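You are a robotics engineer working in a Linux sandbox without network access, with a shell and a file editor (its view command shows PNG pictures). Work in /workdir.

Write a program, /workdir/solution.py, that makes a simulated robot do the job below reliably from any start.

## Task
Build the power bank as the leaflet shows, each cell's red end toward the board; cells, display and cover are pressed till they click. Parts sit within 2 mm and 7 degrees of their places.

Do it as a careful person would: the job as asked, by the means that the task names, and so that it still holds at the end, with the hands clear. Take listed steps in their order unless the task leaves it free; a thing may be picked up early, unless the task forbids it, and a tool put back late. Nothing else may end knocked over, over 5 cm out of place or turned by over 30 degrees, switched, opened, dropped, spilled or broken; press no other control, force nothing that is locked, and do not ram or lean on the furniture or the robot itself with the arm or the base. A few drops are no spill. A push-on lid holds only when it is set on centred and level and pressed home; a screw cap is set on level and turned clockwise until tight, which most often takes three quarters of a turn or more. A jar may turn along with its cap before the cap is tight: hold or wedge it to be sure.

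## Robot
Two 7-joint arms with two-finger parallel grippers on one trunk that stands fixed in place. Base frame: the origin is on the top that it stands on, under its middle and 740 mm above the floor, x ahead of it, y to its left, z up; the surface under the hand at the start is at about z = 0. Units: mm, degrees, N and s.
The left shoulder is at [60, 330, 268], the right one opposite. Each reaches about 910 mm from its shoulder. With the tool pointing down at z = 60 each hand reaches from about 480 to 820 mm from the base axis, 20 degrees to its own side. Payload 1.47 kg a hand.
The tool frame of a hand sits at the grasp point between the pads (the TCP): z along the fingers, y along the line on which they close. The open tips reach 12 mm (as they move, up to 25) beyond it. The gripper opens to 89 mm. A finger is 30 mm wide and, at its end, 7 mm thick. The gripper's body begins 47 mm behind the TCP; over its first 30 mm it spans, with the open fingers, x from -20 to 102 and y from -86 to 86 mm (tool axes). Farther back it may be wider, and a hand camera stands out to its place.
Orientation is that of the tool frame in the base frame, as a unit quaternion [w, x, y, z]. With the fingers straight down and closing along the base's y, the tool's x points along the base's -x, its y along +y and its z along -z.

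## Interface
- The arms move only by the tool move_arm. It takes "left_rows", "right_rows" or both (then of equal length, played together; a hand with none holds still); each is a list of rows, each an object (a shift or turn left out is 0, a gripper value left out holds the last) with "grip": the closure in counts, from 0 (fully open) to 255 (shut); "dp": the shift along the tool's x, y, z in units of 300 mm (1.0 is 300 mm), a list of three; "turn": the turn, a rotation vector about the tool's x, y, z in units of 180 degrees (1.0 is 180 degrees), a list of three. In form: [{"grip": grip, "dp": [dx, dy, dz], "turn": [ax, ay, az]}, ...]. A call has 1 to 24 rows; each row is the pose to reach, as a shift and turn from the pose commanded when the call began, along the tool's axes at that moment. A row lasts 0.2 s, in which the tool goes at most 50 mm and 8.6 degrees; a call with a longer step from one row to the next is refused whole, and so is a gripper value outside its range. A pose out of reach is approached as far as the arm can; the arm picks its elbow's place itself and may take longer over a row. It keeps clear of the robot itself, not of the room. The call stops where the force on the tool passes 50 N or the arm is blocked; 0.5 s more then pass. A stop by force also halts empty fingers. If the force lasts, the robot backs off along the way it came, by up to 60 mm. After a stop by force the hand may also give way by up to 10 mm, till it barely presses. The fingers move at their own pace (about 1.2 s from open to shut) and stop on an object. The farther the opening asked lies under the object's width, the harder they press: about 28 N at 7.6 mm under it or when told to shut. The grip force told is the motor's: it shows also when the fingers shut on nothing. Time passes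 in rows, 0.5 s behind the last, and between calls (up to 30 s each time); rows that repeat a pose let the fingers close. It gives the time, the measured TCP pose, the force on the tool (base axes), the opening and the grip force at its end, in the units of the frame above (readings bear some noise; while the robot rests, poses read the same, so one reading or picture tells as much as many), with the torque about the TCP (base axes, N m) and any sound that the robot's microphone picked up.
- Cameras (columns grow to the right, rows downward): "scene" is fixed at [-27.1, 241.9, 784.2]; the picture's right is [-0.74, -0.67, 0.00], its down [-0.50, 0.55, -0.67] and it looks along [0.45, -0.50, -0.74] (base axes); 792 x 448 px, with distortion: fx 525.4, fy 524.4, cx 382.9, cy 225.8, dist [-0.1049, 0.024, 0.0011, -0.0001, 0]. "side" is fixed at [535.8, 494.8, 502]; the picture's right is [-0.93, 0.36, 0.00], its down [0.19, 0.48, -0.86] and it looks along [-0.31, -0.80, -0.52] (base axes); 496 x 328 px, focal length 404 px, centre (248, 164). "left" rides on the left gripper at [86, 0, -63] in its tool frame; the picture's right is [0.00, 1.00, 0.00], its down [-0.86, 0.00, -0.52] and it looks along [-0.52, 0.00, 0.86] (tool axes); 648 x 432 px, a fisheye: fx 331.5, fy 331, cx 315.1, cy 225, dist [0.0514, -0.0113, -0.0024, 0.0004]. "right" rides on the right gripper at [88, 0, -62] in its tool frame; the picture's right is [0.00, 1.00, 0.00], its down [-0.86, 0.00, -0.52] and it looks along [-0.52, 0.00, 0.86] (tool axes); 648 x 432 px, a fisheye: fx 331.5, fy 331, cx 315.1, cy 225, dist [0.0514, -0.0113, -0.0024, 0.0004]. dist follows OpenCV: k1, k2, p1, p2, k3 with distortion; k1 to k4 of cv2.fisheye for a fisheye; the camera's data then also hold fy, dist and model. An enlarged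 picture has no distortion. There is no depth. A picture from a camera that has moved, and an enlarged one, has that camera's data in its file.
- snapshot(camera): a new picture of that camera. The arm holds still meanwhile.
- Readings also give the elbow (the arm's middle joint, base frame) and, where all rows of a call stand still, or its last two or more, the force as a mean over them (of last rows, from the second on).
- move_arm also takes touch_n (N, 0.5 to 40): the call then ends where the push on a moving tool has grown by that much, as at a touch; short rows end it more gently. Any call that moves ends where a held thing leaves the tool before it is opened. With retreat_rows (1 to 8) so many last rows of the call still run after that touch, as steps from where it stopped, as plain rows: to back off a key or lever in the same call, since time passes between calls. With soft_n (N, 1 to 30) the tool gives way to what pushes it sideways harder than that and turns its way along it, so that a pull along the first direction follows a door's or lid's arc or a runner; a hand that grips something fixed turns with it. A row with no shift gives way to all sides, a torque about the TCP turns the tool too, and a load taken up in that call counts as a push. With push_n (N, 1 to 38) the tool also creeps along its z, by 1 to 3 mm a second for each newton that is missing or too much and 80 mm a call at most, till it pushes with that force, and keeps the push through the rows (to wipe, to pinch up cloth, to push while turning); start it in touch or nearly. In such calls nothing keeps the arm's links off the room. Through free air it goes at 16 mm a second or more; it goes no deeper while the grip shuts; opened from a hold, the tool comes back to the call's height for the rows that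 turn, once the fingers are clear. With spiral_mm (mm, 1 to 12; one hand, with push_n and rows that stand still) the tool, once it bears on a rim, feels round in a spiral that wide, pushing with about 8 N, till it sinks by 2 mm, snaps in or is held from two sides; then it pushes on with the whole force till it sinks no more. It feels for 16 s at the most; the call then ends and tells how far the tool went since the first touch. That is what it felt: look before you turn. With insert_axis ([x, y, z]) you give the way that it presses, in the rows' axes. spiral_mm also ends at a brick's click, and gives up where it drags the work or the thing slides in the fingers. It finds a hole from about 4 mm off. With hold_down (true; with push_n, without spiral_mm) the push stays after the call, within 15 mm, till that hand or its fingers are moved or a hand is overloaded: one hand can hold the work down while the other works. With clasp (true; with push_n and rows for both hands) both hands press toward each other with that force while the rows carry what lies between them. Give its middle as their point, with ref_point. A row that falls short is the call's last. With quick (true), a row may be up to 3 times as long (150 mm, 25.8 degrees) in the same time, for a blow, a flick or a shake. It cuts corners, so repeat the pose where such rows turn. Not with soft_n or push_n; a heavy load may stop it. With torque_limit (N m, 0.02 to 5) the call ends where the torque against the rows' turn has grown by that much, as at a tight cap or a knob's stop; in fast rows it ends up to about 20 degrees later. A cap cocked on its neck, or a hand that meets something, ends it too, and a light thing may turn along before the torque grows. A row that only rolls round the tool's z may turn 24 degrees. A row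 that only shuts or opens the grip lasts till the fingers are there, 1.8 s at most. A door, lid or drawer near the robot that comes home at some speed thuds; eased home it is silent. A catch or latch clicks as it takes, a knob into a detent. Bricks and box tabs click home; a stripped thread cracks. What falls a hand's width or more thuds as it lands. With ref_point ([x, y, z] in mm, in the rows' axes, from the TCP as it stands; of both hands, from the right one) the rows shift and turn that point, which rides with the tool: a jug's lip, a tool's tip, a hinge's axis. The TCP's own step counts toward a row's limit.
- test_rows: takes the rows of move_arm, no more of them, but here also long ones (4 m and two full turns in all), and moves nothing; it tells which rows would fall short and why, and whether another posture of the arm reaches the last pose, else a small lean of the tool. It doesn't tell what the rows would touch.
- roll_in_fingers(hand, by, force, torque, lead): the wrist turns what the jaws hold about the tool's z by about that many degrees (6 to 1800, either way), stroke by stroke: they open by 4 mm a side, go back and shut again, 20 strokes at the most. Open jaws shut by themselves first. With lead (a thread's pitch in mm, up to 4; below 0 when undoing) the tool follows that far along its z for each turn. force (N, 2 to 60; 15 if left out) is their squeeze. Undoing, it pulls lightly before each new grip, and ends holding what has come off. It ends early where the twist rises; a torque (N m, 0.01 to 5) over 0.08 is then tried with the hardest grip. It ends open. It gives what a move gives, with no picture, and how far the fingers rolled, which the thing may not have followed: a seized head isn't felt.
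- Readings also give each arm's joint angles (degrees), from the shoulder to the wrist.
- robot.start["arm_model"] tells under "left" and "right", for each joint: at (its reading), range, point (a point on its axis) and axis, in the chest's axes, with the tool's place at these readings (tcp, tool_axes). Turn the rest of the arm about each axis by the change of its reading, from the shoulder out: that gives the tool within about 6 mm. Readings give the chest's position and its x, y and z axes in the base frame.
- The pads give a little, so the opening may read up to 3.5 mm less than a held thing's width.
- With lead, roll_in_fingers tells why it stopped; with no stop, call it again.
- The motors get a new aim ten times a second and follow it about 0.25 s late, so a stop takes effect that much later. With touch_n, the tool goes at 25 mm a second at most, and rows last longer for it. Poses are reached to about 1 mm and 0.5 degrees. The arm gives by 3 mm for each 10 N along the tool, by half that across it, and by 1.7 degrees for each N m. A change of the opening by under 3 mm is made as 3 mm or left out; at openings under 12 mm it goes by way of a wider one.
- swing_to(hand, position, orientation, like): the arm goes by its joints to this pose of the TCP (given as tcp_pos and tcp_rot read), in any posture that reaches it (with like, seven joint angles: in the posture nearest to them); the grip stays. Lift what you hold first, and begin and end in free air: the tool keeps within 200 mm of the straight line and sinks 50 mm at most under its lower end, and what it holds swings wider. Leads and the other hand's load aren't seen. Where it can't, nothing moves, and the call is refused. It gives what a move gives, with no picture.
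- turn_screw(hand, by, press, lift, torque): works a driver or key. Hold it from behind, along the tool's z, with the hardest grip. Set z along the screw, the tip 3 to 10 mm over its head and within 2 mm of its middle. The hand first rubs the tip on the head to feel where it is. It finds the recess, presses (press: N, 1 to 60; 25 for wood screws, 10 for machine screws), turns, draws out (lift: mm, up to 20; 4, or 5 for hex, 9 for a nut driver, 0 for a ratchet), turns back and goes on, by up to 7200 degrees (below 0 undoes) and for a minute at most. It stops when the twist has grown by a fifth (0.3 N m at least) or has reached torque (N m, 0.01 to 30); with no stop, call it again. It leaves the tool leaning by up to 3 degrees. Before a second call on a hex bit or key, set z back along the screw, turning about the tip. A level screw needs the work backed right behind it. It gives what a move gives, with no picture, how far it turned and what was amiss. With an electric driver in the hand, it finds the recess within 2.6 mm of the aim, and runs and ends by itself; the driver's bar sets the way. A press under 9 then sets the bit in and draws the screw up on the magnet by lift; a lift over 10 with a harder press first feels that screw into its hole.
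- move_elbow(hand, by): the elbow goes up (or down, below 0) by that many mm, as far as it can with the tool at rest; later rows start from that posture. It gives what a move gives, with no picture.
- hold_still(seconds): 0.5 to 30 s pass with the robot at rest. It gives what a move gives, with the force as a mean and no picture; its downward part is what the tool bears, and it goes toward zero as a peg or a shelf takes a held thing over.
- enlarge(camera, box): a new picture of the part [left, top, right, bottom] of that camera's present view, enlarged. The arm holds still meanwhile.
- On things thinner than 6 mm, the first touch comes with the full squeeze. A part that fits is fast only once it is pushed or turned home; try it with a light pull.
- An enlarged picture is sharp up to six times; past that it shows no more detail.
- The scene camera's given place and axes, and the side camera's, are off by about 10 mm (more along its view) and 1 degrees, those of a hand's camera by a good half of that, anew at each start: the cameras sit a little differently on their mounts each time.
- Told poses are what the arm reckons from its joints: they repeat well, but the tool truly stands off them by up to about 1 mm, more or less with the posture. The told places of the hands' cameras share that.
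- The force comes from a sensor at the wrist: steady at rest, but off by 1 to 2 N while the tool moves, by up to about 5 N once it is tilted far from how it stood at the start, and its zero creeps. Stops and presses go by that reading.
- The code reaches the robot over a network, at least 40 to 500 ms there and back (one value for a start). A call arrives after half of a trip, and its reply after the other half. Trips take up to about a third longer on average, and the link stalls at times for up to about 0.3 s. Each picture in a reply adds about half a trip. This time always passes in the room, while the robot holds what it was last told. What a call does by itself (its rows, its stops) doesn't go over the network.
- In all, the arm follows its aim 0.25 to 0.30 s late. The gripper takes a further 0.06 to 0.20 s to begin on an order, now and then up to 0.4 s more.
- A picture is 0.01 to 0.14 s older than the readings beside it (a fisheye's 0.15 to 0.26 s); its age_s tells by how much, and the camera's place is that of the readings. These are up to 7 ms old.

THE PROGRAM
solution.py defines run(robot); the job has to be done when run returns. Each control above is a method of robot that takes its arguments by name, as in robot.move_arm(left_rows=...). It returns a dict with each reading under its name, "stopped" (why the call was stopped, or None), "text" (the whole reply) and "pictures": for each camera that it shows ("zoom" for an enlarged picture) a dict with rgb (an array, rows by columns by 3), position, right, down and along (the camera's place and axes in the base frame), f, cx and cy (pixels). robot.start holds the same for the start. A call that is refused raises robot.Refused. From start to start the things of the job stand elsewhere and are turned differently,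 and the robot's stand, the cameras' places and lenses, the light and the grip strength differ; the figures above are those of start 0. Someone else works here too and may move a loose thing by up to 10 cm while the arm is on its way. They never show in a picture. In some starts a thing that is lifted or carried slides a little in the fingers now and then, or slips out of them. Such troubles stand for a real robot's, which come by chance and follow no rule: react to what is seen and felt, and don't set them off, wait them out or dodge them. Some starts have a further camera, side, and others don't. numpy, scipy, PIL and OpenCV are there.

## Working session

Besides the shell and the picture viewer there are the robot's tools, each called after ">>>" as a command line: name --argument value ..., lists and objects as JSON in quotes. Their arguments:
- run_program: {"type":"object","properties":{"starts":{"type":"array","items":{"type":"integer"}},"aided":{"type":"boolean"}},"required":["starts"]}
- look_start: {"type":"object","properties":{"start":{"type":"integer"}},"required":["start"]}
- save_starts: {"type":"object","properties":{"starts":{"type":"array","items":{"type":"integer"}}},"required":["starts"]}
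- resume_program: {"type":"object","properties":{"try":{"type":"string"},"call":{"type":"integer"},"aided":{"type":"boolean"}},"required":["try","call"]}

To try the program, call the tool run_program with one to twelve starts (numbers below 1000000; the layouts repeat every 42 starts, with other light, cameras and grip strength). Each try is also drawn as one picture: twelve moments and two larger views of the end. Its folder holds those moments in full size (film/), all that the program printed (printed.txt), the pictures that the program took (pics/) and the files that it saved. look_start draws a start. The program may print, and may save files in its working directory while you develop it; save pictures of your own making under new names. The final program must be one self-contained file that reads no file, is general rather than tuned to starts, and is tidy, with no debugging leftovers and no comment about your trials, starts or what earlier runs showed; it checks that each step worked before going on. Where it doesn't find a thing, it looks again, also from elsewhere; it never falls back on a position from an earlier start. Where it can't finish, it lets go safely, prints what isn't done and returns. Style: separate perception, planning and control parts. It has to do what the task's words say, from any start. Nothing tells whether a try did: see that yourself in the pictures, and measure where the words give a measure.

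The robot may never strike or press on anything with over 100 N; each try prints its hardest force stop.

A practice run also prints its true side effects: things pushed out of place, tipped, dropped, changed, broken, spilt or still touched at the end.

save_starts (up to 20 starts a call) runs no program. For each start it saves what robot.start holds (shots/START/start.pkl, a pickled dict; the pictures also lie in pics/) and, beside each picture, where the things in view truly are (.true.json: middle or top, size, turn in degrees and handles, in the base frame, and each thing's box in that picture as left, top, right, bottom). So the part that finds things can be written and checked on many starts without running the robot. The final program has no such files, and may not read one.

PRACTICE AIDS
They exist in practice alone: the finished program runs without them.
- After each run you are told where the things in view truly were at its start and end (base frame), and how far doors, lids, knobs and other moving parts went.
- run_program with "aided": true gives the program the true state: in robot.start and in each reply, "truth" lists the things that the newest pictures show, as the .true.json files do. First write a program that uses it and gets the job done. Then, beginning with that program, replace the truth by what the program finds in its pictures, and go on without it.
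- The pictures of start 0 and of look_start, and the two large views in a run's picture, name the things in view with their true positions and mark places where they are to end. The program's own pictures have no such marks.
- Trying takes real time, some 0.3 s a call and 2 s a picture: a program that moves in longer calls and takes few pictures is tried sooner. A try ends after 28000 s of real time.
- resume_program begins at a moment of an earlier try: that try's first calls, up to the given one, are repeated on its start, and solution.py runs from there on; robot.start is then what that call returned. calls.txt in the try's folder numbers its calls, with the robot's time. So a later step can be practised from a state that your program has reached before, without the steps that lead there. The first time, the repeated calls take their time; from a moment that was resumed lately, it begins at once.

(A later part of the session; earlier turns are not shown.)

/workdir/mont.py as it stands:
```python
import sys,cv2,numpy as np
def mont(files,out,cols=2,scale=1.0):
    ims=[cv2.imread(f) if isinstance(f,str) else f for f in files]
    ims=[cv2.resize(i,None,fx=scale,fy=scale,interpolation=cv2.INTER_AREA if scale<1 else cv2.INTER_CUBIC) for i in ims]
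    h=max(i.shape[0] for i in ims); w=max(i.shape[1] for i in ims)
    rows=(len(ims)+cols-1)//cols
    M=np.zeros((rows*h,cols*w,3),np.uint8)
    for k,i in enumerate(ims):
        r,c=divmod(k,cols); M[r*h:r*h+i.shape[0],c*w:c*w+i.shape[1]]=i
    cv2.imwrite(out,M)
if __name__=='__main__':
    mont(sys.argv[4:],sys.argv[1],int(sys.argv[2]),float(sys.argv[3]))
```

```bash
cd /workdir && sed -n '415,447p;531,700p' runs/049_start84/log.txt | grep -v "hold_still" | cut -c1-150
```

```text
> fetch cell
> plan cell(506.1 -304.2 8.6 | 0.0 -0.0 -93.7)
< plan 2.2s cost 8 open 29.4 swing False (503.3 -304.0 28.8 | -172.0 -0.0 -93.7)
  #219 move_arm 1 {} grip 171 [ 260.2 -207.6   66.2] w 28.9 F [ 0.1  0.4 -0.3]    
  #220 move_arm 10 {}  [ 384.7 -258.8   75.9] w 28.9 F [0.1 0.3 0. ]   [ -6 -13  21 161   7  26  42] 
  #221 move_arm 9 {}  [ 495.  -303.3   82.6] w 28.9 F [ 0.1  0.5 -0.2]   [-18   4  21 142  -5  26 102] 
  fit p60 refit cell span 3 q 0.96 n 171 (505.9 -304.3 9.1 | 0.0 -0.0 -93.7) d [ 0.2 -0.2  0.5  0.  -0.  -0. ]
> plan cell(505.9 -304.3 9.1 | 0.0 -0.0 -93.7)
< plan 0.2s cost 8 open 29.4 swing False (503.1 -304.1 29.3 | -172.0 -0.0 -93.7)
  #224 move_arm 4 {}  [ 499.5 -304.    51.2] w 28.9 F [ 0.   0.5 -0.2]    
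  #225 move_arm 9 {'touch_n': 4.0}  [ 503.  -304.9   34.3] w 28.9 F [ 0.7  0.4 -0.1]  stopped in row 9 (right hand): the force on the tool changed [-1
!! cell: the fingers met something on the way to the cell
  #226 move_arm 5 {}  [ 497.4 -303.8   69.3] w 28.9 F [ 0.1  0.4 -0.1]    
> review
  #227 move_arm 1 {} grip 0 [ 497.9 -303.    69.2] w 88.3 F [ 0.1  0.4 -0.3]    
  #228 move_arm 2 {}  [ 503.3 -317.8  109.3] w 88.3 F [ 0.   0.3 -0.4]    
  fit p61 refit cell span 3 q 0.95 n 171 (505.9 -304.1 8.8 | 0.0 -0.0 -93.7) d [-0.2 -0.  -0.2  0.  -0.   0. ]
  fit p61 refit cell span 3 q 0.95 n 171 (505.9 -304.2 9.2 | 0.0 -0.5 -93.8) d [-0.1 -0.   0.1  0.  -0.5 -0. ]
< review 0.4s 
> fetch cell
> plan cell(505.9 -304.1 8.8 | 0.0 -0.0 -93.7)
< plan 1.8s cost 11 open 29.4 swing False (502.6 -311.9 29.1 | -172.0 -0.0 -93.7)
  #231 move_arm 1 {} grip 171 [ 503.4 -317.3  109.3] w 29.7 F [ 0.1  0.4 -0.3]    
  #232 move_arm 2 {}  [ 495.6 -311.3   84.1] w 29.7 F [ 0.2  0.5 -0.2]    
  fit p62 refit cell span 3 q 0.96 n 171 (505.9 -304.2 9.0 | 0.0 -0.0 -93.7) d [ 0.1 -0.   0.2  0.  -0.   0. ]
> plan cell(505.9 -304.2 9.0 | 0.0 -0.0 -93.7)
< plan 0.2s cost 11 open 29.4 swing False (502.5 -312.0 29.3 | -172.0 -0.0 -93.7)
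  #235 move_arm 4 {}  [ 499.4 -311.4   50.8] w 29.7 F [ 0.1  0.3 -0.1]    
  #236 move_arm 9 {'touch_n': 4.0}  [ 501.7 -312.    34.9] w 29.7 F [0.1 0.8 0.7]  stopped in row 9 (right hand): the force on the tool changed [-14  
!! cell: the fingers met something on the way to the cell
> fetch cell
> plan cell(506.5 -304.2 9.3 | 0.0 0.0 -93.7)
< plan 1.3s cost 14 open 29.4 swing False (503.4 -304.8 31.1 | 171.9 -9.9 87.7)
  #282 move_arm 1 {} grip 171 [ 502.  -292.2  109.8] w 28.9 F [ 0.2  0.4 -0.4]    
  #283 move_arm 4 {}  [ 495.6 -314.4   85.3] w 28.9 F [ 0.   0.4 -0.2]    
  fit p70 refit cell span 3 q 0.88 n 171 (506.1 -304.7 8.9 | -0.0 0.0 -93.7) d [ 0.5 -0.4 -0.4 -0.   0.  -0. ]
  fit p70 refit cell span 3 q 1.00 n 171 (506.0 -304.3 9.8 | 0.0 0.8 -93.6) d [ 0.1 -0.5  0.5 -0.   0.8  0.1]
> plan cell(506.0 -304.3 9.8 | 0.0 0.8 -93.6)
< plan 0.5s cost 14 open 29.4 swing False (502.9 -305.2 31.5 | 171.9 -10.7 87.8)
  #286 move_arm 4 {}  [ 499.8 -308.7   52.7] w 28.9 F [ 0.1  0.4 -0.3]    
  #287 move_arm 9 {'touch_n': 4.0}  [ 503.1 -305.3   32.6] w 28.9 F [ 1.1 -0.3  1.5]   [   3   13   -1  141   31   20 -114] 
  #288 move_arm 1 {} grip 228 [ 502.3 -305.2   32.2] w 18.4 F [-1.1  0.1  2.9]    
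  #289 move_arm 3 {}  [ 503.  -305.    53.6] w 18.4 F [ 0.1  0.  -0.8]    
< fetch 1.9s 
> place cell
  #290 move_arm 10 {}  [ 435.8 -274.4   68.7] w 18.4 F [ 0.1  0.4 -0.7]   [ 10  -2  -3 152  12  26 -30] 
  #291 move_arm 10 {}  [ 361.7 -240.1   72.4] w 18.4 F [ 0.1  0.5 -0.7]   [  6 -13  10 160   7  32  54] 
  #292 move_arm 10 {}  [ 286.9 -205.6   72.4] w 18.4 F [ 0.3  0.4 -0.6]   [  5 -23  28 166  15  41 130] 
  #293 move_arm 5 {}  [ 249.5 -189.1   72.7] w 18.4 F [ 0.3  0.3 -0.5]    
  fit p71 refit_held cell span 0 q 0.60 n 171 (249.9 -189.8 49.2 | -1.3 -2.4 34.5) d [-0.3 -0.2 -0.5 -0.  -0.5  0.4]
  fit p71 refit_held cell span 2 q 0.60 n 171 (249.9 -189.8 49.2 | -1.3 -2.4 34.5) d [-0.3 -0.2 -0.5 -0.  -0.5  0.4]
  fit p71 refit_held cell span 2 q 0.60 n 171 (249.9 -189.8 49.2 | -1.3 -2.4 34.5) d [-0.3 -0.2 -0.5 -0.  -0.5  0.4]
  fit p71 refit_held cell span 5 q 0.60 n 171 (249.9 -189.8 49.2 | -1.3 -2.4 34.5) d [-0.3 -0.2 -0.5 -0.  -0.5  0.4]
  fit p71 refit_held cell span 5 q 0.60 n 171 (249.9 -189.8 49.2 | -1.3 -2.4 34.5) d [ -0.2  -0.2  -0.6  -0.  -12.5   0.4]
  fit p71 refit_held cell span 5 q 0.60 n 171 (249.9 -189.8 49.2 | -1.3 -2.4 34.5) d [-0.4 -0.2 -0.5  0.  11.5  0.4]
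  fit p71 refit_held cell span 5 q 0.20 n 207 (253.6 -186.9 57.8 | -1.4 21.4 33.4) d [ 0.9 -0.   9.1  0.  -1.7 -0.2]
  fit p71 refit_held cell span 5 q 0.40 n 171 (249.3 -190.2 49.5 | -1.3 -3.4 34.5) d [-1.  -0.2  0.2  0.  23.5  0.4]
  fit p71 refit_held cell span 10 q 0.33 n 171 (256.4 -185.4 39.3 | -1.4 -10.6 34.9) d [  7.2   0.  -10.7  -0.   -8.7   0.7]
  fit p72 refit case span 3 q 0.88 n 352 (275.0 -186.5 3.2 | -1.4 -2.1 34.2) d [ 0.4  0.2 -0.6  0.1 -0.1  0.2]
  fit p72 refit case span 3 q 0.87 n 352 (275.0 -186.5 3.2 | -1.0 -2.1 34.2) d [ 0.4  0.2 -0.6  0.4 -0.2  0.2]
  #297 move_arm 2 {}  [ 250.5 -187.9   57.7] w 18.4 F [ 0.2  0.3 -0.6]    
  fit p73 refit_held cell span 0 q 0.64 n 171 (250.8 -188.7 34.7 | -1.2 -2.2 34.1) d [ 0.2 -0.   0.3  0.  -0.   0.1]
  fit p73 refit_held cell span 2 q 0.64 n 171 (250.8 -188.7 34.7 | -1.2 -2.2 34.1) d [ 0.2 -0.   0.3  0.  -0.   0.1]
  fit p73 refit_held cell span 2 q 0.64 n 171 (250.8 -188.7 34.7 | -1.2 -2.2 34.1) d [ 0.2 -0.   0.3  0.  -0.   0.1]
  fit p73 refit_held cell span 5 q 0.64 n 171 (250.8 -188.7 34.7 | -1.2 -2.2 34.1) d [ 0.2 -0.   0.3  0.  -0.   0.1]
  fit p73 refit_held cell span 5 q 0.64 n 171 (250.8 -188.7 34.7 | -1.2 -2.2 34.1) d [  0.1  -0.    0.3  -0.  -12.    0.1]
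  fit p73 refit_held cell span 5 q 0.39 n 171 (245.7 -192.2 37.5 | -1.2 -8.7 33.9) d [-5.  -0.2  4.6 -0.   5.5 -0.2]
  fit p73 refit_held cell span 5 q 0.27 n 207 (246.2 -191.9 29.4 | -1.2 19.1 33.9) d [-3.1 -0.  -6.7 -0.  -3.7  0.3]
  fit p73 refit_held cell span 5 q 0.39 n 171 (244.9 -192.9 37.8 | -1.1 -10.9 33.6) d [-4.6 -0.3  6.3 -0.  16.3 -0.6]
  fit p73 refit_held cell span 10 q 0.33 n 171 (257.6 -184.2 24.3 | -1.3 -10.9 34.4) d [  7.9   0.1 -10.4  -0.   -8.7   0.2]
  fit p74 refit case span 3 q 0.90 n 339 (275.1 -186.4 3.3 | -1.4 -2.0 34.2) d [0.2 0.  0.1 0.  0.1 0. ]
  fit p74 refit case span 3 q 0.90 n 339 (275.1 -186.4 3.3 | -1.2 -2.0 34.2) d [0.2 0.1 0.1 0.2 0.1 0. ]
  #301 move_arm 2 {}  [ 251.  -187.6   54.6] w 18.4 F [ 0.2  0.3 -0.8]    
  #302 move_arm 4 {'touch_n': 4.0}  [ 250.4 -188.8   50. ] w 18.4 F [ 0.1  0.4 -0.5]    
  #303 move_arm 1 {} grip 189 [ 250.4 -188.9   49.9] w 23.2 F [ 0.   0.3 -0.1]    
  #304 move_arm 6 {}  [ 255.4 -184.6   94.6] w 23.2 F [-0.1  0.4 -0.4]    
  fit p75 refit case span 3 q 0.92 n 455 (275.2 -186.6 3.3 | -1.3 -2.0 34.2) d [-0.  -0.2 -0.1  0.  -0.   0. ]
  fit p75 refit case span 3 q 0.92 n 455 (275.2 -186.5 3.3 | -1.1 -2.0 34.2) d [-0.  -0.1 -0.   0.3 -0.   0. ]
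  fit p76 refit cell span 3 q 0.73 n 171 (249.0 -190.5 25.4 | -1.3 -2.0 33.2) d [-2.3 -0.1  4.7 -0.  -0.  -1. ]
  fit p76 refit cell span 3 q 0.77 n 171 (250.3 -189.9 22.6 | -1.3 -4.8 33.6) d [-1.  -0.2  1.9 -0.  -2.8 -0.8]
  fit p76 refit cell span 12 q 0.63 n 171 (251.5 -189.0 22.4 | -1.3 -2.0 33.5) d [ 0.5 -0.2  1.6 -0.  -0.  -0.8]
  fit p76 refit cell span 12 q 0.65 n 171 (251.6 -189.0 22.1 | -1.3 -1.6 33.5) d [ 0.6 -0.2  1.3  0.   0.5 -0.8]
  fit p76 fit_lying cell span 4 q 0.77 n 171 (250.3 -189.8 22.5 | -1.2 -4.9 33.6) d [ -3.9  -0.2   7.5   0.1 -10.8   0.3]
  fit p76 fit_lying cell span 4 q 0.79 n 171 (251.1 -189.3 22.5 | -1.4 -9.3 33.6) d [-0.3 -0.2  5.7 -0.   0.7  0.3]
  fit p76 fit_lying cell span 4 q 0.77 n 171 (250.3 -189.8 22.5 | -1.2 -4.9 33.6) d [-4.6 -0.1  9.2  0.  -7.9  0. ]
  fit p76 fit_lying cell span 4 q 0.77 n 171 (250.3 -189.8 22.5 | -1.2 -4.9 33.6) d [-0.8 -0.   4.5 -0.   7.9  0. ]
rests_on cell [-2.3 -0.1 12.  -0.  -0.  -1. ] False
!! cell: the cell lies askew
> review
  #308 move_arm 1 {} grip 0 [ 255.4 -184.6   94.3] w 88.3 F [ 0.   0.4 -0.3]    
  #309 move_arm 10 {}  [ 450.5 -219.6  109.7] w 88.3 F [ 0.1  0.4 -0.2]   [-16  -2  32 140   1  42 141] 
  #310 move_arm 10 {}  [ 449.4 -220.1  109.5] w 88.3 F [ 0.2  0.3 -0.2]   [-14  -2  29 140   1  42  72] 
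  #311 move_arm 10 {}  [ 450.2 -219.9  109.6] w 88.3 F [ 0.1  0.3 -0.2]   [-11  -2  27 140   1  41   3] 
  #312 move_arm 10 {}  [ 450.2 -220.   110. ] w 88.3 F [ 0.   0.4 -0.3]   [ -9  -2  24 140   1  42 -65] 
  #313 move_arm 10 {}  [ 449.7 -220.3  109.8] w 88.3 F [ 0.   0.2 -0.1]   [  -6   -2   22  140    1   41 -134] 
  #314 move_arm 10 {}  [ 288.9 -198.1  109.8] w 88.3 F [ 0.   0.2 -0.2]   [   7  -34   26  166   20   47 -161] 
  #315 move_arm 2 {}  [ 236.9 -189.6  109.4] w 88.3 F [ 0.   0.4 -0.3]    
  fit p77 refit case span 3 q 0.95 n 508 (275.3 -186.7 2.9 | -1.4 -2.1 34.4) d [ 0.  -0.2 -0.3 -0.1 -0.1  0.1]
  fit p78 refit cell span 3 q 0.64 n 171 (247.3 -189.6 25.8 | -1.2 -2.1 31.7) d [-0.9  1.7  0.5 -0.  -0.  -1.5]
  fit p78 refit cell span 3 q 0.80 n 171 (249.5 -189.6 22.7 | -1.3 -4.7 32.9) d [ 0.8  0.5 -2.7 -0.  -2.6 -0.4]
< review 1.1s 
rests_on cell [-1.4  0.7  9.7  0.  -2.5 -1.5] True
> press_home cell(249.5 -189.6 22.7 | -1.3 -4.7 32.9)
  #319 move_arm 1 {} grip 255 [ 237.2 -189.5  109.5] w 0.0 F [ 0.1  0.3 -0.2]    
  #320 move_arm 10 {}  [ 450.4 -220.1  109.7] w 0.0 F [-0.1  0.4 -0.1]   [  -7   -2   22  140    1   41 -148] 
  #321 move_arm 10 {}  [ 449.5 -219.7  109.7] w 0.0 F [-0.1  0.2 -0.3]   [ -7  -2  23 140   1  41 -79] 
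  #322 move_arm 10 {}  [ 450.1 -220.5  109.2] w 0.0 F [-0.2  0.3 -0.3]   [ -8  -2  23 140   1  41 -11] 
  #323 move_arm 10 {}  [ 450.1 -219.2  109.6] w 0.0 F [-0.1  0.4 -0.2]   [ -8  -2  24 140   0  42  58] 
  #324 move_arm 10 {}  [ 450.1 -220.8  109.5] w 0.0 F [ 0.   0.2 -0.3]   [ -8  -2  24 140   1  41 126] 
  #325 move_arm 10 {}  [ 319.  -204.4   83.7] w 0.0 F [ 0.1  0.2 -0.3]   [  0 -19  29 160  11  42 165] 
  #326 move_arm 4 {}  [ 240.6 -195.8   67.3] w 0.0 F [ 0.2  0.2 -0.2]    
  #327 move_arm 2 {}  [ 241.2 -195.5   58.5] w 0.0 F [ 0.   0.1 -0.1]    
  #328 move_arm 13 {'touch_n': 15}  [ 241.1 -195.4   52.6] w 0.0 F [-1.  -0.5  1.9]  stopped in row 9 (right hand): the force on the tool changed [  9
  #329 move_arm 2 {}  [ 240.4 -196.5   58.1] w 0.0 F [ 0.   0.3 -0.2]    
  #330 move_arm 15 {'touch_n': 23}  [ 240.9 -195.8   52.7] w 0.0 F [-1.5  0.   2.6]  stopped in row 10 (right hand): the force on the tool change [  9
  #331 move_arm 2 {}  [ 240.6 -196.    57.5] w 0.0 F [-0.1  0.2 -0.3]    
  #332 move_arm 16 {'touch_n': 32}  [ 240.6 -195.    52.4] w 0.0 F [-1.4 -0.7  3.4]  stopped in row 12 (right hand): the force on the tool change [  9
  #333 move_arm 2 {}  [ 239.9 -196.2   66.9] w 0.0 F [ 0.1  0.3 -0.5]    
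!! cell: the cell did not click
> review
  #334 move_arm 1 {} grip 0 [ 239.9 -196.2   66.8] w 88.8 F [ 0.   0.3 -0.6]    
  #335 move_arm 10 {}  [ 246.8 -202.7  110.1] w 88.8 F [ 0.3  0.2 -0.1]   [ 18 -45  20 173  18  52 124] 
  fit p79 refit case span 3 q 0.92 n 403 (276.0 -186.0 3.2 | -1.3 -2.1 34.1) d [ 0.9  0.2  0.2  0.1  0.  -0.3]
  fit p79 refit case span 3 q 0.92 n 403 (276.0 -186.0 3.2 | -1.2 -2.1 34.1) d [ 0.9  0.2  0.2  0.2  0.1 -0.3]
  fit p80 refit cell span 3 q 0.56 n 154 (249.8 -190.3 18.4 | -0.0 -0.0 37.6) d [-0.1 -0.8 -4.3  0.  -0.   4.7]
  fit p80 refit cell span 3 q 0.96 n 168 (252.0 -187.5 16.4 | -1.2 -11.1 32.6) d [ 2.7  0.5 -6.5  0.1 -6.5 -0.5]
< review 0.9s 
rests_on cell [ 0.6  0.8  3.1 -0.  -9.  -1.7] False
> fetch cell
> plan cell(252.0 -187.5 16.4 | -1.2 -11.1 32.6)
< plan 0.1s None
> shift cell(252.0 -187.5 16.4 | -1.2 -11.1 32.6)
> plan cell(252.0 -187.5 16.4 | -1.2 -11.1 32.6)
< plan 1.1s cost 54 open 76.0 swing False (238.6 -172.6 32.9 | -162.6 -49.9 -71.0)
  #339 move_arm 1 {} grip 37 [ 246.8 -202.8  109.9] w 75.6 F [ 0.1  0.2 -0.3]    
  #340 move_arm 10 {}  [ 227.5 -133.2   82.7] w 75.6 F [ 0.2  0.3 -0.4]   [ 10 -24  66 159 -12  51 155] 
  #341 move_arm 4 {}  [ 210.9 -140.3   66.6] w 75.6 F [ 0.1  0.4 -0.2]    
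  fit p81 refit cell span 3 q 0.65 n 171 (249.8 -187.6 21.7 | 0.0 -0.0 28.9) d [-1.9  1.2  5.2 -0.  -0.  -3.7]
  fit p81 refit cell span 3 q 0.96 n 171 (251.4 -188.4 18.4 | -1.3 -8.2 32.8) d [-0.6 -0.4  2.1 -0.   2.9  0.3]
  fit p82 refit case span 3 q 0.98 n 531 (276.0 -186.3 3.2 | -1.4 -2.0 34.2) d [-0.2 -0.2  0.1 -0.1  0.1  0.2]
> plan cell(251.4 -188.4 18.4 | -1.3 -8.2 32.8)
< plan 0.7s cost 53 open 76.0 swing False (239.7 -174.7 35.1 | -167.0 -50.5 -67.3)
  #345 move_arm 4 {}  [ 228.4 -161.6   49.1] w 75.6 F [ 0.   0.3 -0.1]    
  #346 move_arm 9 {'touch_n': 4.0}  [ 239.6 -174.6   34.8] w 75.6 F [ 0.2  0.3 -0.3]   [-26 -29 108 158 -15  48 150] 
  #347 move_arm 1 {} grip 95 [ 239.4 -174.    35.1] w 55.9 F [0.8 2.  1.5]    
  #348 move_arm 1 {} grip 37 [ 239.4 -174.1   35.1] w 75.9 F [ 0.1  0.2 -0.3]    
!! cell: the fingers shut at 56 mm, not on the cell
  #349 move_arm 5 {}  [ 222.4 -153.2   56.3] w 75.9 F [ 0.   0.2 -0.4]    
> review
  #350 move_arm 1 {} grip 0 [ 222.4 -153.2   56.3] w 88.8 F [ 0.   0.2 -0.5]    
  #351 move_arm 10 {}  [ 329.8 -150.   109.3] w 88.8 F [ 0.   0.4 -0.3]   [ -1 -22  46 156  -6  41 112] 
  #352 move_arm 6 {}  [ 256.1 -199.9  109.5] w 88.8 F [ 0.   0.2 -0.5]    
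  fit p83 refit case span 3 q 0.88 n 496 (274.2 -189.0 3.6 | -1.7 -1.9 40.4) d [-3.  -1.3  0.4 -0.  -0.   6.2]
  fit p83 refit case span 3 q 0.88 n 496 (274.2 -189.0 3.7 | -1.8 -1.9 40.4) d [-3.  -1.3  0.5 -0.1 -0.1  6.2]
  fit p84 refit cell span 3 q 0.54 n 171 (250.4 -195.8 21.8 | -0.0 -0.0 43.7) d [-4.8 -5.7  3.4  0.  -0.  10.9]
  fit p84 refit cell span 3 q 0.75 n 171 (250.4 -194.3 18.6 | -2.4 -8.3 40.5) d [-3.9 -4.5  0.7  0.  -0.3  7.6]
  fit p84 refit cell span 12 q 0.56 n 171 (251.0 -196.6 21.9 | -0.0 -0.0 45.5) d [-4.8 -6.7  3.5  0.  -0.  12.7]
  fit p84 refit cell span 12 q 0.74 n 171 (250.4 -194.3 18.7 | -2.3 -8.2 40.5) d [-3.9 -4.5  0.7  0.  -0.3  7.7]
  fit p84 fit_lying cell span 4 q 0.78 n 171 (249.1 -192.5 15.0 | -2.0 -9.5 39.6) d [-0.9 -1.7  3.1  0.3 -9.1 -0.9]
  fit p84 fit_lying cell span 4 q 0.74 n 171 (250.4 -194.3 18.6 | -2.0 -8.3 40.5) d [-0.2  1.  -1.6  0.3  7.9 -0. ]
< review 1.5s 
rests_on cell [-0.2 -0.1  4.9 -0.7 -6.4 -0.2] True
> press_home cell(250.4 -194.3 18.6 | -2.4 -8.3 40.5)
  #356 move_arm 1 {} grip 255 [ 255.8 -200.5  109.7] w 0.0 F [-0.1  0.3 -0.4]    
  #357 move_arm 10 {}  [ 242.5 -200.9   73. ] w 0.0 F [ 0.   0.3 -0.3]   [ -1 -36  45 169  30  50 148] 
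  #358 move_arm 1 {}  [ 240.1 -200.5   67.3] w 0.0 F [-0.2  0.4 -0.3]    
  #359 move_arm 2 {}  [ 240.2 -200.5   59.6] w 0.0 F [ 0.2  0.5 -0.5]    
  #360 move_arm 14 {'touch_n': 15}  [ 240.8 -200.1   52.7] w 0.0 F [-0.8 -0.2  1.7]  stopped in row 9 (right hand): the force on the tool changed [ -4
  #361 move_arm 2 {}  [ 239.8 -201.2   57.8] w 0.0 F [-0.1  0.4 -0.4]    
  #362 move_arm 14 {'touch_n': 23}  [ 240.1 -200.7   52.4] w 0.0 F [-1.  -0.1  1.7]  stopped in row 10 (right hand): the force on the tool change [ -4
  #363 move_arm 2 {}  [ 240.1 -200.5   58.1] w 0.0 F [ 0.1  0.3 -0.5]    
  #364 move_arm 17 {'touch_n': 32}  [ 240.5 -200.3   52.5] w 0.0 F [-1.1 -0.8  3.1]  stopped in row 12 (right hand): the force on the tool change [ -4
  #365 move_arm 2 {}  [ 239.4 -201.4   66.6] w 0.0 F [-0.1  0.3 -0.5]    
!! cell: the cell did not click
> review
  #366 move_arm 1 {} grip 0 [ 239.5 -201.3   66.4] w 88.8 F [-0.2  0.4 -0.4]    
  #367 move_arm 10 {}  [ 243.1 -175.2  105.1] w 88.8 F [-0.2  0.1 -0.6]   [ 10 -37  47 164  12  54 116] 
  #368 move_arm 1 {}  [ 242.8 -173.8  107.6] w 88.8 F [-0.1  0.4 -0.5]    
  fit p85 refit case span 3 q 0.99 n 499 (275.3 -188.6 3.3 | -1.7 -1.9 40.6) d [ 1.1 -0.4 -0.3 -0.  -0.   0.1]
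  fit p86 refit cell span 3 q 0.60 n 171 (251.3 -194.1 18.7 | -0.0 -0.0 41.8) d [ 0.8 -0.4  0.1  0.  -0.   1.3]
  fit p86 refit cell span 3 q 0.97 n 171 (251.5 -193.7 18.2 | -2.2 -9.8 39.6) d [ 1.2 -0.2 -0.7 -0.  -1.4 -0.9]
< review 0.7s 
rests_on cell [-0.1  0.1  4.7 -0.6 -7.8 -1.2] False
> fetch cell
> plan cell(251.5 -193.7 18.2 | -2.2 -9.8 39.6)
< plan 0.1s None
> shift cell(251.5 -193.7 18.2 | -2.2 -9.8 39.6)
> plan cell(251.5 -193.7 18.2 | -2.2 -9.8 39.6)
< plan 1.4s cost 32 open 29.4 swing False (256.9 -180.2 43.1 | 163.0 -0.2 36.7)
  #372 move_arm 1 {} grip 171 [ 242.8 -173.8  107.4] w 28.9 F [-0.2  0.5 -0.6]    
  #373 move_arm 10 {}  [ 245.4 -170.4   99.8] w 28.9 F [ 0.   0.2 -0.7]   [ 25 -32  32 166   0  48  55] 
```

```bash
cd /workdir && sed -n '700,770p' runs/049_start84/log.txt | grep -v "hold_still" | cut -c1-150; python3 tmp/fits.py 049_start84 27 71 73 76 78 80
```

```text
  #373 move_arm 10 {}  [ 245.4 -170.4   99.8] w 28.9 F [ 0.   0.2 -0.7]   [ 25 -32  32 166   0  48  55] 
  #374 move_arm 6 {}  [ 246.8 -167.1   95.3] w 28.9 F [-0.1  0.3 -0.5]    
  fit p87 refit cell span 3 q 0.56 n 150 (255.5 -190.9 18.8 | 0.0 -0.0 36.2) d [ 4.8 -0.4  0.7 -0.  -0.  -3.4]
  fit p87 refit cell span 3 q 0.96 n 207 (252.0 -193.5 18.7 | -2.3 -9.9 40.0) d [ 0.5 -0.1  0.4 -0.  -0.2  0.4]
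  fit p88 refit case span 3 q 0.81 n 486 (275.6 -188.8 3.5 | -1.7 -2.0 40.7) d [ 0.1 -0.3  0.2 -0.  -0.1  0.1]
  fit p88 refit case span 3 q 0.81 n 486 (275.6 -188.8 3.5 | -1.8 -2.1 40.7) d [ 0.1 -0.3  0.2 -0.1 -0.2  0.2]
> plan cell(252.0 -193.5 18.7 | -2.3 -9.9 40.0)
< plan 0.4s cost 29 open 29.4 swing False (251.2 -185.1 42.3 | 163.0 -0.4 37.0)
  #378 move_arm 4 {}  [ 247.1 -179.7   62.7] w 28.9 F [-0.2  0.2 -0.5]    
  #379 move_arm 9 {'touch_n': 4.0}  [ 251.6 -185.2   42.4] w 28.9 F [-0.1  0.2 -0.5]   [ 24 -21  27 173 -15  30  25] 
  #380 move_arm 1 {} grip 228 [ 251.6 -185.2   42.4] w 18.4 F [-0.2  0.3 -0.4]    
  #381 move_arm 3 {}  [ 251.4 -185.1   64.3] w 18.4 F [ 0.   0.4 -1.9]    
> lay_down
  fit p89 refit_held cell span 0 q 0.73 n 207 (252.4 -194.4 39.5 | -17.3 -9.7 39.6) d [-0.3 -0.5 -1.3  0.   0.1 -0.5]
  fit p89 refit_held cell span 2 q 0.73 n 207 (252.4 -194.4 39.5 | -17.3 -9.7 39.6) d [-0.3 -0.5 -1.3  0.   0.1 -0.5]
  fit p89 refit_held cell span 2 q 0.73 n 207 (252.4 -194.4 39.5 | -17.3 -9.7 39.6) d [-0.3 -0.5 -1.3  0.   0.1 -0.5]
  fit p89 refit_held cell span 5 q 0.73 n 207 (252.4 -194.4 39.5 | -17.3 -9.7 39.6) d [-0.3 -0.5 -1.3 -0.   0.1 -0.5]
  fit p89 refit_held cell span 5 q 0.73 n 207 (252.4 -194.4 39.5 | -17.3 -9.7 39.6) d [ -0.   -0.5  -1.4   0.  -11.9  -0.5]
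  fit p89 refit_held cell span 5 q 0.73 n 207 (252.5 -194.4 39.5 | -17.3 -9.7 39.6) d [-0.5 -0.5 -1.2 -0.  12.1 -0.5]
  fit p89 refit_held cell span 5 q 0.30 n 171 (250.0 -194.7 41.4 | -17.4 6.3 34.3) d [-2.3  0.1  0.2  0.  -8.1 -0.9]
  fit p89 refit_held cell span 5 q 0.26 n 207 (251.5 -190.8 47.0 | -20.3 -25.8 48.5) d [5.  0.6 4.8 0.2 7.2 2.4]
  fit p89 refit_held cell span 10 q 0.73 n 207 (252.4 -194.4 39.5 | -17.3 -9.7 39.6) d [-0.3 -0.5 -1.3  0.   0.1 -0.5]
  #384 move_arm 8 {}  [ 242.6 -101.6   66. ] w 18.4 F [ 0.   0.1 -1.1]    
  #385 move_arm 18 {'touch_n': 4.0}  [ 243.  -101.1   49.4] w 18.1 F [ 0.   0.8 -1. ]  stopped in row 11 (right hand): the force on the tool change [ 
  #386 move_arm 1 {} grip 189 [ 243.1 -101.1   49.4] w 23.2 F [-0.1  0.4 -0.4]    
  #387 move_arm 6 {}  [246.2 -94.3  94.2] w 23.2 F [-0.1  0.4 -0.6]    
  fit p90 refit cell span 3 q 0.48 n 207 (239.4 -109.6 20.6 | 0.1 -0.5 69.7) d [-0.1  1.  -4.   0.  -0.   0.3]
  fit p90 refit cell span 3 q 0.98 n 207 (239.7 -108.5 18.4 | 0.2 -9.1 69.2) d [ 1.   1.1 -6.2  0.1 -8.7 -0.2]
< lay_down 2.5s 
< shift 4.9s 
> plan cell(239.7 -108.5 18.4 | 0.2 -9.1 69.2)
< plan 4.0s cost 3 open 29.4 swing True (241.4 -104.2 39.8 | -179.8 -9.1 69.2)
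  #390 move_arm 4 {}  [335.3 -49.9 150.5] w 23.2 F [ 0.   0.5 -0.3]    
  #391 swing_to 0 {}  [335.4 -49.9 150.5] w 23.2 F [-0.2  0.4 -0.5]   [  3 -11  42 140  10  50  -8] [ -5.  -4.  50. 143.   5.  39.  -3.]
  #392 swing_to 0 {}  [334.4 -49.8 100.1] w 23.2 F [ 0.   0.6 -0.3]   [ 28  -3  18 143   1  39  -1] [ 30.  -3.  15. 143.   1.  39.  -1.]
  #393 move_arm 1 {} grip 171 [334.4 -50.2  99.6] w 29.2 F [-0.1  0.5 -0.5]    
  #394 move_arm 10 {}  [ 424.2 -206.9  100.1] w 29.2 F [-0.1  0.2 -0.4]   [ 14  -7   2 150  14  32 -54] 
  #395 move_arm 7 {}  [ 238.2 -112.3   93.3] w 29.2 F [ 0.2  0.4 -0.7]    
  fit p91 refit cell span 3 q 0.58 n 171 (240.0 -107.7 18.5 | -0.0 -0.0 69.2) d [ 0.9 -0.   0.1  0.  -0.   0.1]
  fit p91 refit cell span 3 q 1.00 n 171 (239.5 -108.9 18.7 | 0.2 -10.2 69.1) d [-0.4  0.   0.4  0.  -1.1 -0. ]
> plan cell(239.5 -108.9 18.7 | 0.2 -10.2 69.1)
< plan 0.5s cost 3 open 29.4 swing False (241.1 -104.9 40.2 | -179.8 -10.2 69.1)
  #398 move_arm 4 {}  [ 239.5 -109.    61.6] w 29.2 F [ 0.   0.4 -0.5]    
  #399 move_arm 9 {'touch_n': 4.0}  [ 240.4 -106.2   49.4] w 29.2 F [-0.1  0.1  0.2]  stopped in row 8 (right hand): the force on the tool changed [ 4
!! cell: the fingers met something on the way to the cell
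  #400 move_arm 5 {}  [ 238.4 -112.5   83.6] w 29.2 F [-0.1  0.5 -0.6]    
> review
  #401 move_arm 1 {} grip 0 [ 238.4 -112.5   83.3] w 88.8 F [ 0.   0.5 -0.7]    
  #402 move_arm 3 {}  [239.9 -95.9 110.8] w 88.8 F [ 0.   0.3 -0.4]    
  fit p92 refit cell span 3 q 0.56 n 171 (240.2 -106.8 18.2 | 0.0 -0.0 67.0) d [ 2.2  0.1 -0.5 -0.  -0.  -2.1]
  fit p92 refit cell span 3 q 0.99 n 207 (239.4 -108.4 18.3 | 0.1 -9.3 69.4) d [ 0.4  0.3 -0.5  0.   0.9  0.2]
< review 0.6s 
> fetch cell
> plan cell(239.4 -108.4 18.3 | 0.1 -9.3 69.4)
< plan 5.7s cost 6 open 29.4 swing False (238.5 -111.0 40.1 | -179.9 0.7 69.4)
  #405 move_arm 1 {} grip 171 [239.8 -95.9 110.6] w 29.2 F [-0.2  0.6 -0.7]    
  #406 move_arm 3 {}  [ 238.7 -110.3   94.3] w 29.2 F [-0.3  0.7 -0.5]    
  fit p93 refit cell span 3 q 0.58 n 171 (241.3 -104.2 20.2 | 0.0 -0.0 69.4) d [ 4.5 -0.3  1.9  0.  -0.   0. ]
  fit p93 refit cell span 3 q 1.00 n 207 (239.5 -108.9 18.2 | 0.2 -9.4 69.2) d [-0.5 -0.2 -0.  -0.  -0.1 -0.2]
> plan cell(239.5 -108.9 18.2 | 0.2 -9.4 69.2)
< plan 0.7s cost 6 open 29.4 swing False (238.6 -111.5 40.0 | -179.8 0.6 69.2)
  #409 move_arm 4 {}  [ 238.2 -111.1   62.3] w 29.2 F [-0.2  0.6 -0.5]    
  #410 move_arm 9 {'touch_n': 4.0}  [ 239.4 -111.3   47.7] w 29.2 F [-0.5  0.2  0.6]  stopped in row 8 (right hand): the force on the tool changed [ 3
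!! cell: the fingers met something on the way to the cell
  #411 move_arm 5 {}  [ 238.8 -111.6   82.4] w 29.2 F [-0.3  0.6 -0.9]    
```

```bash
cd /workdir && sed -n 1,330p src/b_parts.py
```

```text
# ======================================================================== parts

BENCH = ((0, -500), (680, 180))    # corners of the area in which the parts may lie

# Mixes of red, green, blue and tealness that are higher on the inner side of an edge than on the outer side.
DARK = (-0.33, -0.34, -0.33, 0.0)
BLACK = (-0.33, -0.34, -0.33, -2.0)
WHITE = (0.0, 0.5, 0.5, 0.0)
NOT_WHITE = (0.0, -0.5, -0.5, 0.0)
PALE = (0.0, 0.0, 1.0, 0.0)
RED = (1.0, -1.0, 0.0, 0.0)
WARM = (1.0, 0.0, 0.0, 0.0)
TEAL = (-1.0, 1.0, 0.0, 0.0)
MAGENTA = (0.5, -1.0, 0.5, 0.0)
RED_NOT_PURPLE = (0.7, 0.0, -0.7, 0.0)
GREEN = (-0.3, 0.7, -0.9, 0.0)
BLUE = (-1.0, 0.0, 1.0, 0.0)
ANY = (0.0, 0.0, 0.0, 0.0)    # for an edge whose outer side may be lighter or darker


@dataclass
class Edges:
    """Points on a thing's edges, with the way along, the way out and the colour inside."""
    points: np.ndarray
    along: np.ndarray
    out: np.ndarray
    colour: np.ndarray

    def __getitem__(self, keep):
        return Edges(self.points[keep], self.along[keep], self.out[keep], self.colour[keep])

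    def __len__(self):
        return len(self.points)

    @staticmethod
    def join(pieces):
        return Edges(*(np.concatenate([getattr(piece, name) for piece in pieces])
                       for name in ('points', 'along', 'out', 'colour')))

    def moved(self, place):
        return Edges(apply(place, self.points), self.along @ place[:3, :3].T, self.out @ place[:3, :3].T, self.colour)

    def facing(self, eye):
        return np.sum((eye - self.points) * self.out, axis=1) > 0


def line(a, b, out, colour, gap=1.0, margin=0.5):
    a, b = np.asarray(a, float), np.asarray(b, float)
    length = np.linalg.norm(b - a)
    count = max(2, int((length - 2 * margin) / gap + 1.437))
    share = np.linspace(margin, length - margin, count)[:, None] / length
    return Edges(a + share * (b - a), *(np.tile(np.asarray(v, float), (count, 1))
                                        for v in (unit(b - a), out, colour)))


def mirrored(lines):
    """Lines, each as (from, to, way out, colour), and their mirror images across y."""
    return Edges.join([line(*(np.multiply(v, (1, sign, 1)) for v in (a, b, out)), colour, 0.6, 0.3)
                       for a, b, out, colour in lines for sign in (1, -1)])


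def rectangle(xs, ys, z, colour, gap=1.0, margin=0.5, sides='xXyY'):
    """Edges of a level rectangle; x and y name its low sides, X and Y its high ones."""
    (x0, x1), (y0, y1) = sorted(xs), sorted(ys)
    ends = {'x': ((x0, y0), (x0, y1), (-1, 0, 0)), 'X': ((x1, y0), (x1, y1), (1, 0, 0)),
            'y': ((x0, y0), (x1, y0), (0, -1, 0)), 'Y': ((x0, y1), (x1, y1), (0, 1, 0))}
    return Edges.join([line((*ends[s][0], z), (*ends[s][1], z), ends[s][2], colour, gap, margin)
                       for s in sides])


def silhouette(xs, ys, zs, colour, eye, gap=1.0, margin=0.5, sides='xXyY'):
    """Outline of an upright box: the top of the walls turned away, the foot of the others."""
    foot, top = (rectangle(xs, ys, z, colour, gap, margin, sides) for z in zs)
    return Edges.join([foot[foot.facing(eye)], top[~top.facing(eye)]])


def ring(x, radius, angles, axial, radial, colour):
    """An arc round the x axis whose way out is axial or radial."""
    c, s, ones = np.cos(angles), np.sin(angles), np.ones(len(angles))
    return Edges(np.c_[x * ones, radius * c, radius * s], np.c_[0 * c, -s, c],
                 np.c_[axial * ones, radial * c, radial * s], np.tile(colour, (len(angles), 1)))


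def grid(xs, ys, z, counts):
    return np.array([(x, y, z) for x in np.linspace(*xs, counts[0]) for y in np.linspace(*ys, counts[1])])


def patch(tint, xs, ys, z, counts=(3, 3)):
    """A level grid of points that show one tint ('!' before it: any other)."""
    return tint, grid(xs, ys, z, counts)


def reddish(colours):
    r, g, b = colours.T
    return (r - g > 0.12 * (r + g)) & (r > b)


@dataclass
class Hold:
    """A way to take a part: across its y (turn 0) or its x (turn 90), the finger tips down to a level.

    The hand may be offset along the part, rolled and skewed against it, and pitched by up to so much."""
    turn: float
    width: float
    levels: tuple
    offsets: tuple
    rolls: tuple = (0,)
    skews: tuple = (0,)
    pitch: float = 30
    cost: float = 0.0
    plays: tuple = ((5.5, 0), (2.7, 7))    # how far the open fingers may pass from the part, each with its cost


def cramped_holds(x, y, z):
    """Ways to take a small block that reaches so far from its frame, for where the fingers have little room."""
    return tuple(Hold(turn, 2 * half, (max(z - 5, 2.6), z - 3.5), tuple(length * np.array((0, 0.4, -0.4, 0.8, -0.8))),
                      pitch=50, cost=23, plays=(*Hold.plays, (1.4, 20)))
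                 for turn, half, length in ((0, y, x), (90, x, y)))


class Shape:
    """A kind of thing: its box, its edges as seen from an eye, and the walls that hide them."""
    name, low, high, walls, holds = '', (0, 0, 0), (0, 0, 0), (), ()
    patches = ()    # how it looks from afar; the first patch is the one that is sought first
    ground = ()     # patches of what lies round it at its usual place
    level = 1.5     # about how high its frame is when it lies on the bench
    spread = (6, 6, 4, 1.5, 1.5, 10)    # how far off a guess of its pose may be, along and about each axis
    settled = (6, 6, 4, 0.01, 0.01, 10)    # the same if it lies flat
    tolerance = 0.25    # how far an edge in a picture may be from its place
    evidence = 0.6      # the share of its edges that must be there for it to count as seen
    twin = None     # a pose, in its own frame, in which it looks much the same
    yaws, vagueness = (-180, 180), 12    # the turns in which it is sought, and how far off that may leave them
    rolls = (0,)    # turns about its x that make no difference to it
    proud = 0.0     # how far over its seat it rests before the click
    drop = 1.5      # how far over that it may be let go
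    presses = ()    # the forces with which it is pressed home, one after the other
    play = (1.6, 1.6, 3.0, 7, 7, 5)    # how far off its seat it may rest, along and about each axis
    fallen = ()     # its shapes when it has fallen on another face; from afar they all look like the first
    tips = ()       # of such a shape: turns about its y from which it tips onto a face nearer to the upright

    def edges(self, eye):
        raise NotImplementedError

    def gap(self, points):
        return box_distance(points, np.eye(4), self.low, self.high)

    def outline(self):
        return corners(self.low, self.high)

    def solids(self):
        """Boxes that hide what is behind the thing."""
        return [(self.low, self.high)]

    def has_colours(self, sample, eye):
        """Whether the colours in view, which sample(points) gives, may be its own."""
        return True

    def tipped(self):
        """The poses from which it tips onto the spot where it lay."""
        turned = [pose(rotation=rot('y', angle)) for angle in self.tips]
        pivots = [min(apply(place, self.outline()), key=lambda corner: corner[2]) for place in turned]
        return [shifted(place, (-np.sign(angle) * self.high[0] - x, 0, self.drop - z))
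                for angle, place, (x, _, z) in zip(self.tips, turned, pivots)]

    @property
    def middle(self):
        return (np.array(self.low) + self.high) / 2


class Case(Shape):
    name, low, high = 'case', (-88.8, -23.5, 0), (88.8, 23.5, 13)
    settled, vagueness = (3, 3, 0.4, 0.2, 0.2, 3), 4
    RIM, DIVIDER, FLOOR = 9.8, 11.9, 2.0
    BAYS, LANES = (-20.8, 50.0), (-11.05, 11.05)
    BOARD_SEAT = pose((-71.55, 0, 7.0))
    COVER_SEAT = pose((0, 0, RIM))
    WALLS = ([((-89, 21.4, 0), (89, 23.3, 9.4)), ((-89, -23.3, 0), (89, -21.4, 9.4)), ((-86, -20, 0), (-84.5, 20, 9))]
             + [((x - 2.6, -20, 0), (x + 2.6, 20, 11.5)) for x in (-56.3, 14.6, 85.4)]
             + [((x + dx - 3.3, -1.8, 0), (x + dx + 3.3, 1.8, 11)) for x in BAYS for dx in (-23.9, 23.9)])
    holds = (Hold(0, 47, (2.5,), (0, 15, -15, 30, -30, 50, -50, 68, -68)),)
    patches = (patch('teal', (14, 15), (-12, 12), 9, (1, 3)), patch('vivid', (-50, 80), (-14, 14), 8, (8, 3)),
               patch('red', (-49, -43), (-11, 11), 7, (2, 2)), patch('red', (22, 28), (-11, 11), 7, (2, 2)),
               patch('teal', (85, 86), (-14, 14), 8, (1, 4)), patch('!teal', (-80, 80), (-30, 30), 6, (8, 2)),
               patch('!teal', (-95, 95), (-15, 15), 6, (2, 3)))

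    def __init__(self, content=()):
        """The content, each part's shape with its place, hides some edges; the cells bring their own."""
        self.cells = [(shape, place) for shape, place in content if isinstance(shape, Cell)]
        taken = [tuple(place[:2, 3]) for _, place in self.cells]
        self.marks = [piece for spot in itertools.product(self.BAYS, self.LANES) if spot not in taken
                      for piece in self._marks(*spot)]
        self.tolerance = 0.4 if self.cells else Shape.tolerance
        self.walls = self.WALLS + [(place[:3, 3] + low, place[:3, 3] + high)
                                   for shape, place in content for low, high in shape.solids()]

    def _marks(self, x, y):
        yield rectangle((x - 30, x - 17.95), (y - 7, y + 7), self.FLOOR, RED, 1.5, 1.5)
        yield rectangle((x + 20.8, x + 28.9), (y - 0.9, y + 0.9), self.FLOOR, WARM, 1.5, 0.6)
        x, y = x - 24.15, y + 0.8
        for sign, tip in ((-1, 'xy'), (1, 'XY')):
            yield rectangle((x + sign * 0.9, x + sign * 4.2), (y - 0.9, y + 0.9), self.FLOOR, WHITE, 1, 0.6,
                            'yY' + tip[0])
            yield rectangle((x - 0.9, x + 0.9), (y + sign * 0.9, y + sign * 4.2), self.FLOOR, WHITE, 1, 0.6,
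                            'xX' + tip[1])

    def edges(self, eye):
        outer = Edges.join([silhouette((-88.8, 88.8), (-23.5, 23.5), (1.0, self.RIM), TEAL, eye, gap, 7.5, sides)
                            for gap, sides in ((2, 'yY'), (0.8, 'xX'))])
        inner = rectangle((-86.9, 86.9), (-21.6, 21.6), self.RIM, DARK, 2, 6, 'xyY')
        pieces = [*self.marks, outer, inner[~inner.facing(eye)]]
        for shape, place in self.cells:
            cell = shape.edges(apply(inverse(place), eye)).moved(place)
            # Of a cell's long edges, only an outer and upper one stands out well.
            sharp = (cell.out[:, 1] * place[1, 3] > 0) & (cell.out[:, 2] > 0)
            pieces.append(cell[sharp | (np.abs(cell.along[:, 0]) < 0.9)])
        return Edges.join(pieces)

    def gap(self, points):
        solids = [((-88.8, -23.5, 0), (88.8, 23.5, self.RIM)), ((-88.8, -4, 0), (-86, 4, 13)),
                  ((9, -23.5, 0), (20, 23.5, 13)), ((82.8, -23.5, 0), (88.8, 23.5, 13)),
                  ((-58.4, -21, 0), (-53.7, 21, self.DIVIDER))]
        return np.min([box_distance(points, np.eye(4), *solid) for solid in solids], axis=0)

    def solids(self):
        return self.walls

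    @classmethod
    def cell_seat(cls, bay, lane):
        return pose((cls.BAYS[bay], cls.LANES[lane], cls.FLOOR + Cell.RADIUS))


class HollowCase(Case):
    """The case for finger tips that reach into its bays. Its walls and ribs count thicker than they are."""

    def gap(self, points):
        def from_box(*box):
            return box_distance(points, np.eye(4), *box)

        solid = np.minimum(super().gap(points), from_box((-88.8, -29.5, 0), (88.8, 29.5, self.RIM)))
        bays = [-from_box((x - 32.3, -20.8, self.FLOOR), (x + 32.3, 20.8, 99)) for x in self.BAYS]
        ribs = [from_box((x + dx - 3.3, -3, 0), (x + dx + 3.3, 3, 11)) for x in self.BAYS for dx in (-23.9, 23.9)]
        return np.min([np.max([solid, *bays], axis=0), *ribs], axis=0)


class BoardUpsideDown(Shape):
    """A plain green plate."""
    name, low, high = 'board', (-12.5, -18, 0), (12.5, 18, 7.2)
    holds = (Hold(0, 36, (2.2,), (0, 9.5, -9.5), pitch=60), *cramped_holds(*high))
    spread, evidence, tips, drop, yaws = (6, 6, 4, 5, 5, 10), 0.7, (103, -103), 4.5, (-90, 90)
    patches = (patch('green', (-9, 9), (-15, 15), 7, (3, 5)), patch('!green', (-17, 17), (-12, 12), 7, (2, 3)),
               patch('!green', (-8, 8), (-23, 23), 7, (3, 2)))

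    def edges(self, eye):
        return silhouette((-12.5, 12.5), (-18, 18), (5.7, 7.2), GREEN, eye)

    def has_colours(self, sample, eye):
        r, g, b = sample(self.patches[0][1]).T
        return np.sum(g > 1.2 * np.maximum(r, b)) > 8


class Board(Shape):
    name, low, high = 'board', (-12.5, -18, 0), (12.5, 18, 7)
    fallen = (BoardUpsideDown(),)
    DISPLAY_SEAT = pose((4.8, 0, 4.9))
    GLARE = 1.4    # against the dark inside of the case its shells look larger, and so nearer by this much
    holds = (Hold(0, 36, (2.6,), (-4, 0)), *cramped_holds(*high))
    drop, level, twin, play = 4.0, 7.0, flat_pose(-15.7, 0, 0, 180), (1.5, 1.5, 2.0, 5, 5, 5)
    patches = (patch('light', (-9.5, -6), (7, 14), 7, (2, 3)), patch('light', (-9.5, -6), (-14, -7), 7, (2, 3)),
               patch('dark', (1, 10), (-15, 15), 6, (3, 5)), patch('!light', (-9, -6), (0, 0), 5, (3, 1)))
    ground = (patch('!light', (-17, -17), (-14, 14), 3, (1, 5)), patch('!light', (-8, -8), (-22, 22), 3, (1, 2)),
              patch('!dark', (18, 18), (-14, 14), 0, (1, 4)))

    def has_colours(self, sample, eye):
        """The USB shells are much lighter than what lies behind them."""
        shells, frame = (sample(grid(xs, (-15, 15), 7, (2, 4))) for xs in ((-9.5, -6), (1, 10)))
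        return min(len(shells), len(frame)) < 4 or np.median(shells) > 1.4 * np.median(frame)

    def edges(self, eye):
        """The two USB shells, the black blocks and frame behind them, and the foot of the green board."""
        lines = [((-11.5, 3.26, 6.8), (-4, 3.26, 6.8), (0, -1, 0), WARM)]
        outer = mirrored([((-11.5, 17.6, 6.8), (-4, 17.6, 6.8), (0, 1, 0), WARM),
                          ((-1, 17.8, 6.8), (11.5, 17.8, 6.8), (0, 1, 0), BLACK)])
        if eye[0] < 0:
            lines += [((-3.45, 4, 6.8), (-3.45, 17, 6.8), (1, 0, 0), WARM),
                      ((11.9, 14.8, 6.65), (11.9, 17.4, 6.65), (1, 0, 0), BLACK),
                      ((11.9, 0, 6.7), (11.9, 13, 6.7), (1, 0, 0), BLACK),
                      ((-12.5, 0, 0), (-12.5, 17.5, 0), (-1, 0, 0), GREEN)]
        else:
            lines += [((-3.45, 4, 7.3), (-3.45, 17, 7.3), (1, 0, 0), WARM),
                      ((-12.2, 4, 7.15), (-12.2, 17, 7.15), (-1, 0, 0), WARM),
                      ((12.3, 0, 0), (12.3, 17.5, 0), (1, 0, 0), GREEN)]
        if eye[0] < -12.5 - 0.3 * eye[2]:
            lines += [((-12.5, 5.5, 4.1), (-12.5, 15.7, 4.1), (0, 0, -1), BLUE),
                      ((-12.5, 16.7, 2.2), (-12.5, 16.7, 6), (0, 1, 0), DARK)]
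        return Edges.join([mirrored(lines), outer[~outer.facing(eye)]])


class DisplayOnFace(Shape):
    """A plain white block."""
    name, low, high = 'display', (-6, -12, 0), (6, 12, 8)
    holds = (Hold(0, 24, (2.2, 3.0), (0, 2, -2), pitch=60), *cramped_holds(*high))
    spread, evidence, tips, yaws = (6, 6, 4, 5, 5, 10), 0.7, (74, -74, 68, -68), (-90, 90)
    patches = (patch('white', (-2, 2), (-4, 4), 9, (2, 3)), patch('white', (-2.5, 2.5), (-9.5, 9.5), 9, (3, 2)),
               patch('!white', (-8.5, 8.5), (-10, 10), 9, (2, 6)), patch('!white', (-4, 4), (-16, 16), 9, (3, 2)))

    def edges(self, eye):
        (x, y, z), top = self.high, self.high[2] - 0.2
        ridges = rectangle((0.2 - x, x - 0.2), (0.2 - y, y - 0.2), top, WHITE, 0.8, 0.8)
        steep = np.sum(unit(eye - ridges.points) * ridges.out, axis=1) > 0.2
        return Edges.join([ridges[steep], silhouette((-x, x), (-y, y), (0.2, z - 0.2), ANY, eye, 0.8, 0.8)])

    def has_colours(self, sample, eye):
        x, y, z = self.high
        top = sample(grid((2 - x, x - 2), (2 - y, y - 2), z, (3, 9)))
        return len(top) > 17 and np.percentile(top, 20) > 0.6 * np.percentile(top, 80) and not reddish(top).any()


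class DisplayOnEdge(DisplayOnFace):
    """It stands on a long side or on an end, with its face toward +x (side 1) or -x (side -1)."""

    def __init__(self, side, width, height):
        self.low, self.high = (-4, -width / 2, 0), (4, width / 2, height)
        self.holds = (Hold(0, width, (height - 8,), (0,), pitch=60), *cramped_holds(*self.high))
        self.side, self.tips = side, (-66 * side, -56 * side)
        self.vagueness = 90 if height > width else Shape.vagueness

    def edges(self, eye):
        _, y, z = self.high
        face = rectangle((1.1 - z / 2, z / 2 - 1.1), (1.1 - y, y - 1.1), 3.95, NOT_WHITE, 0.6)
```

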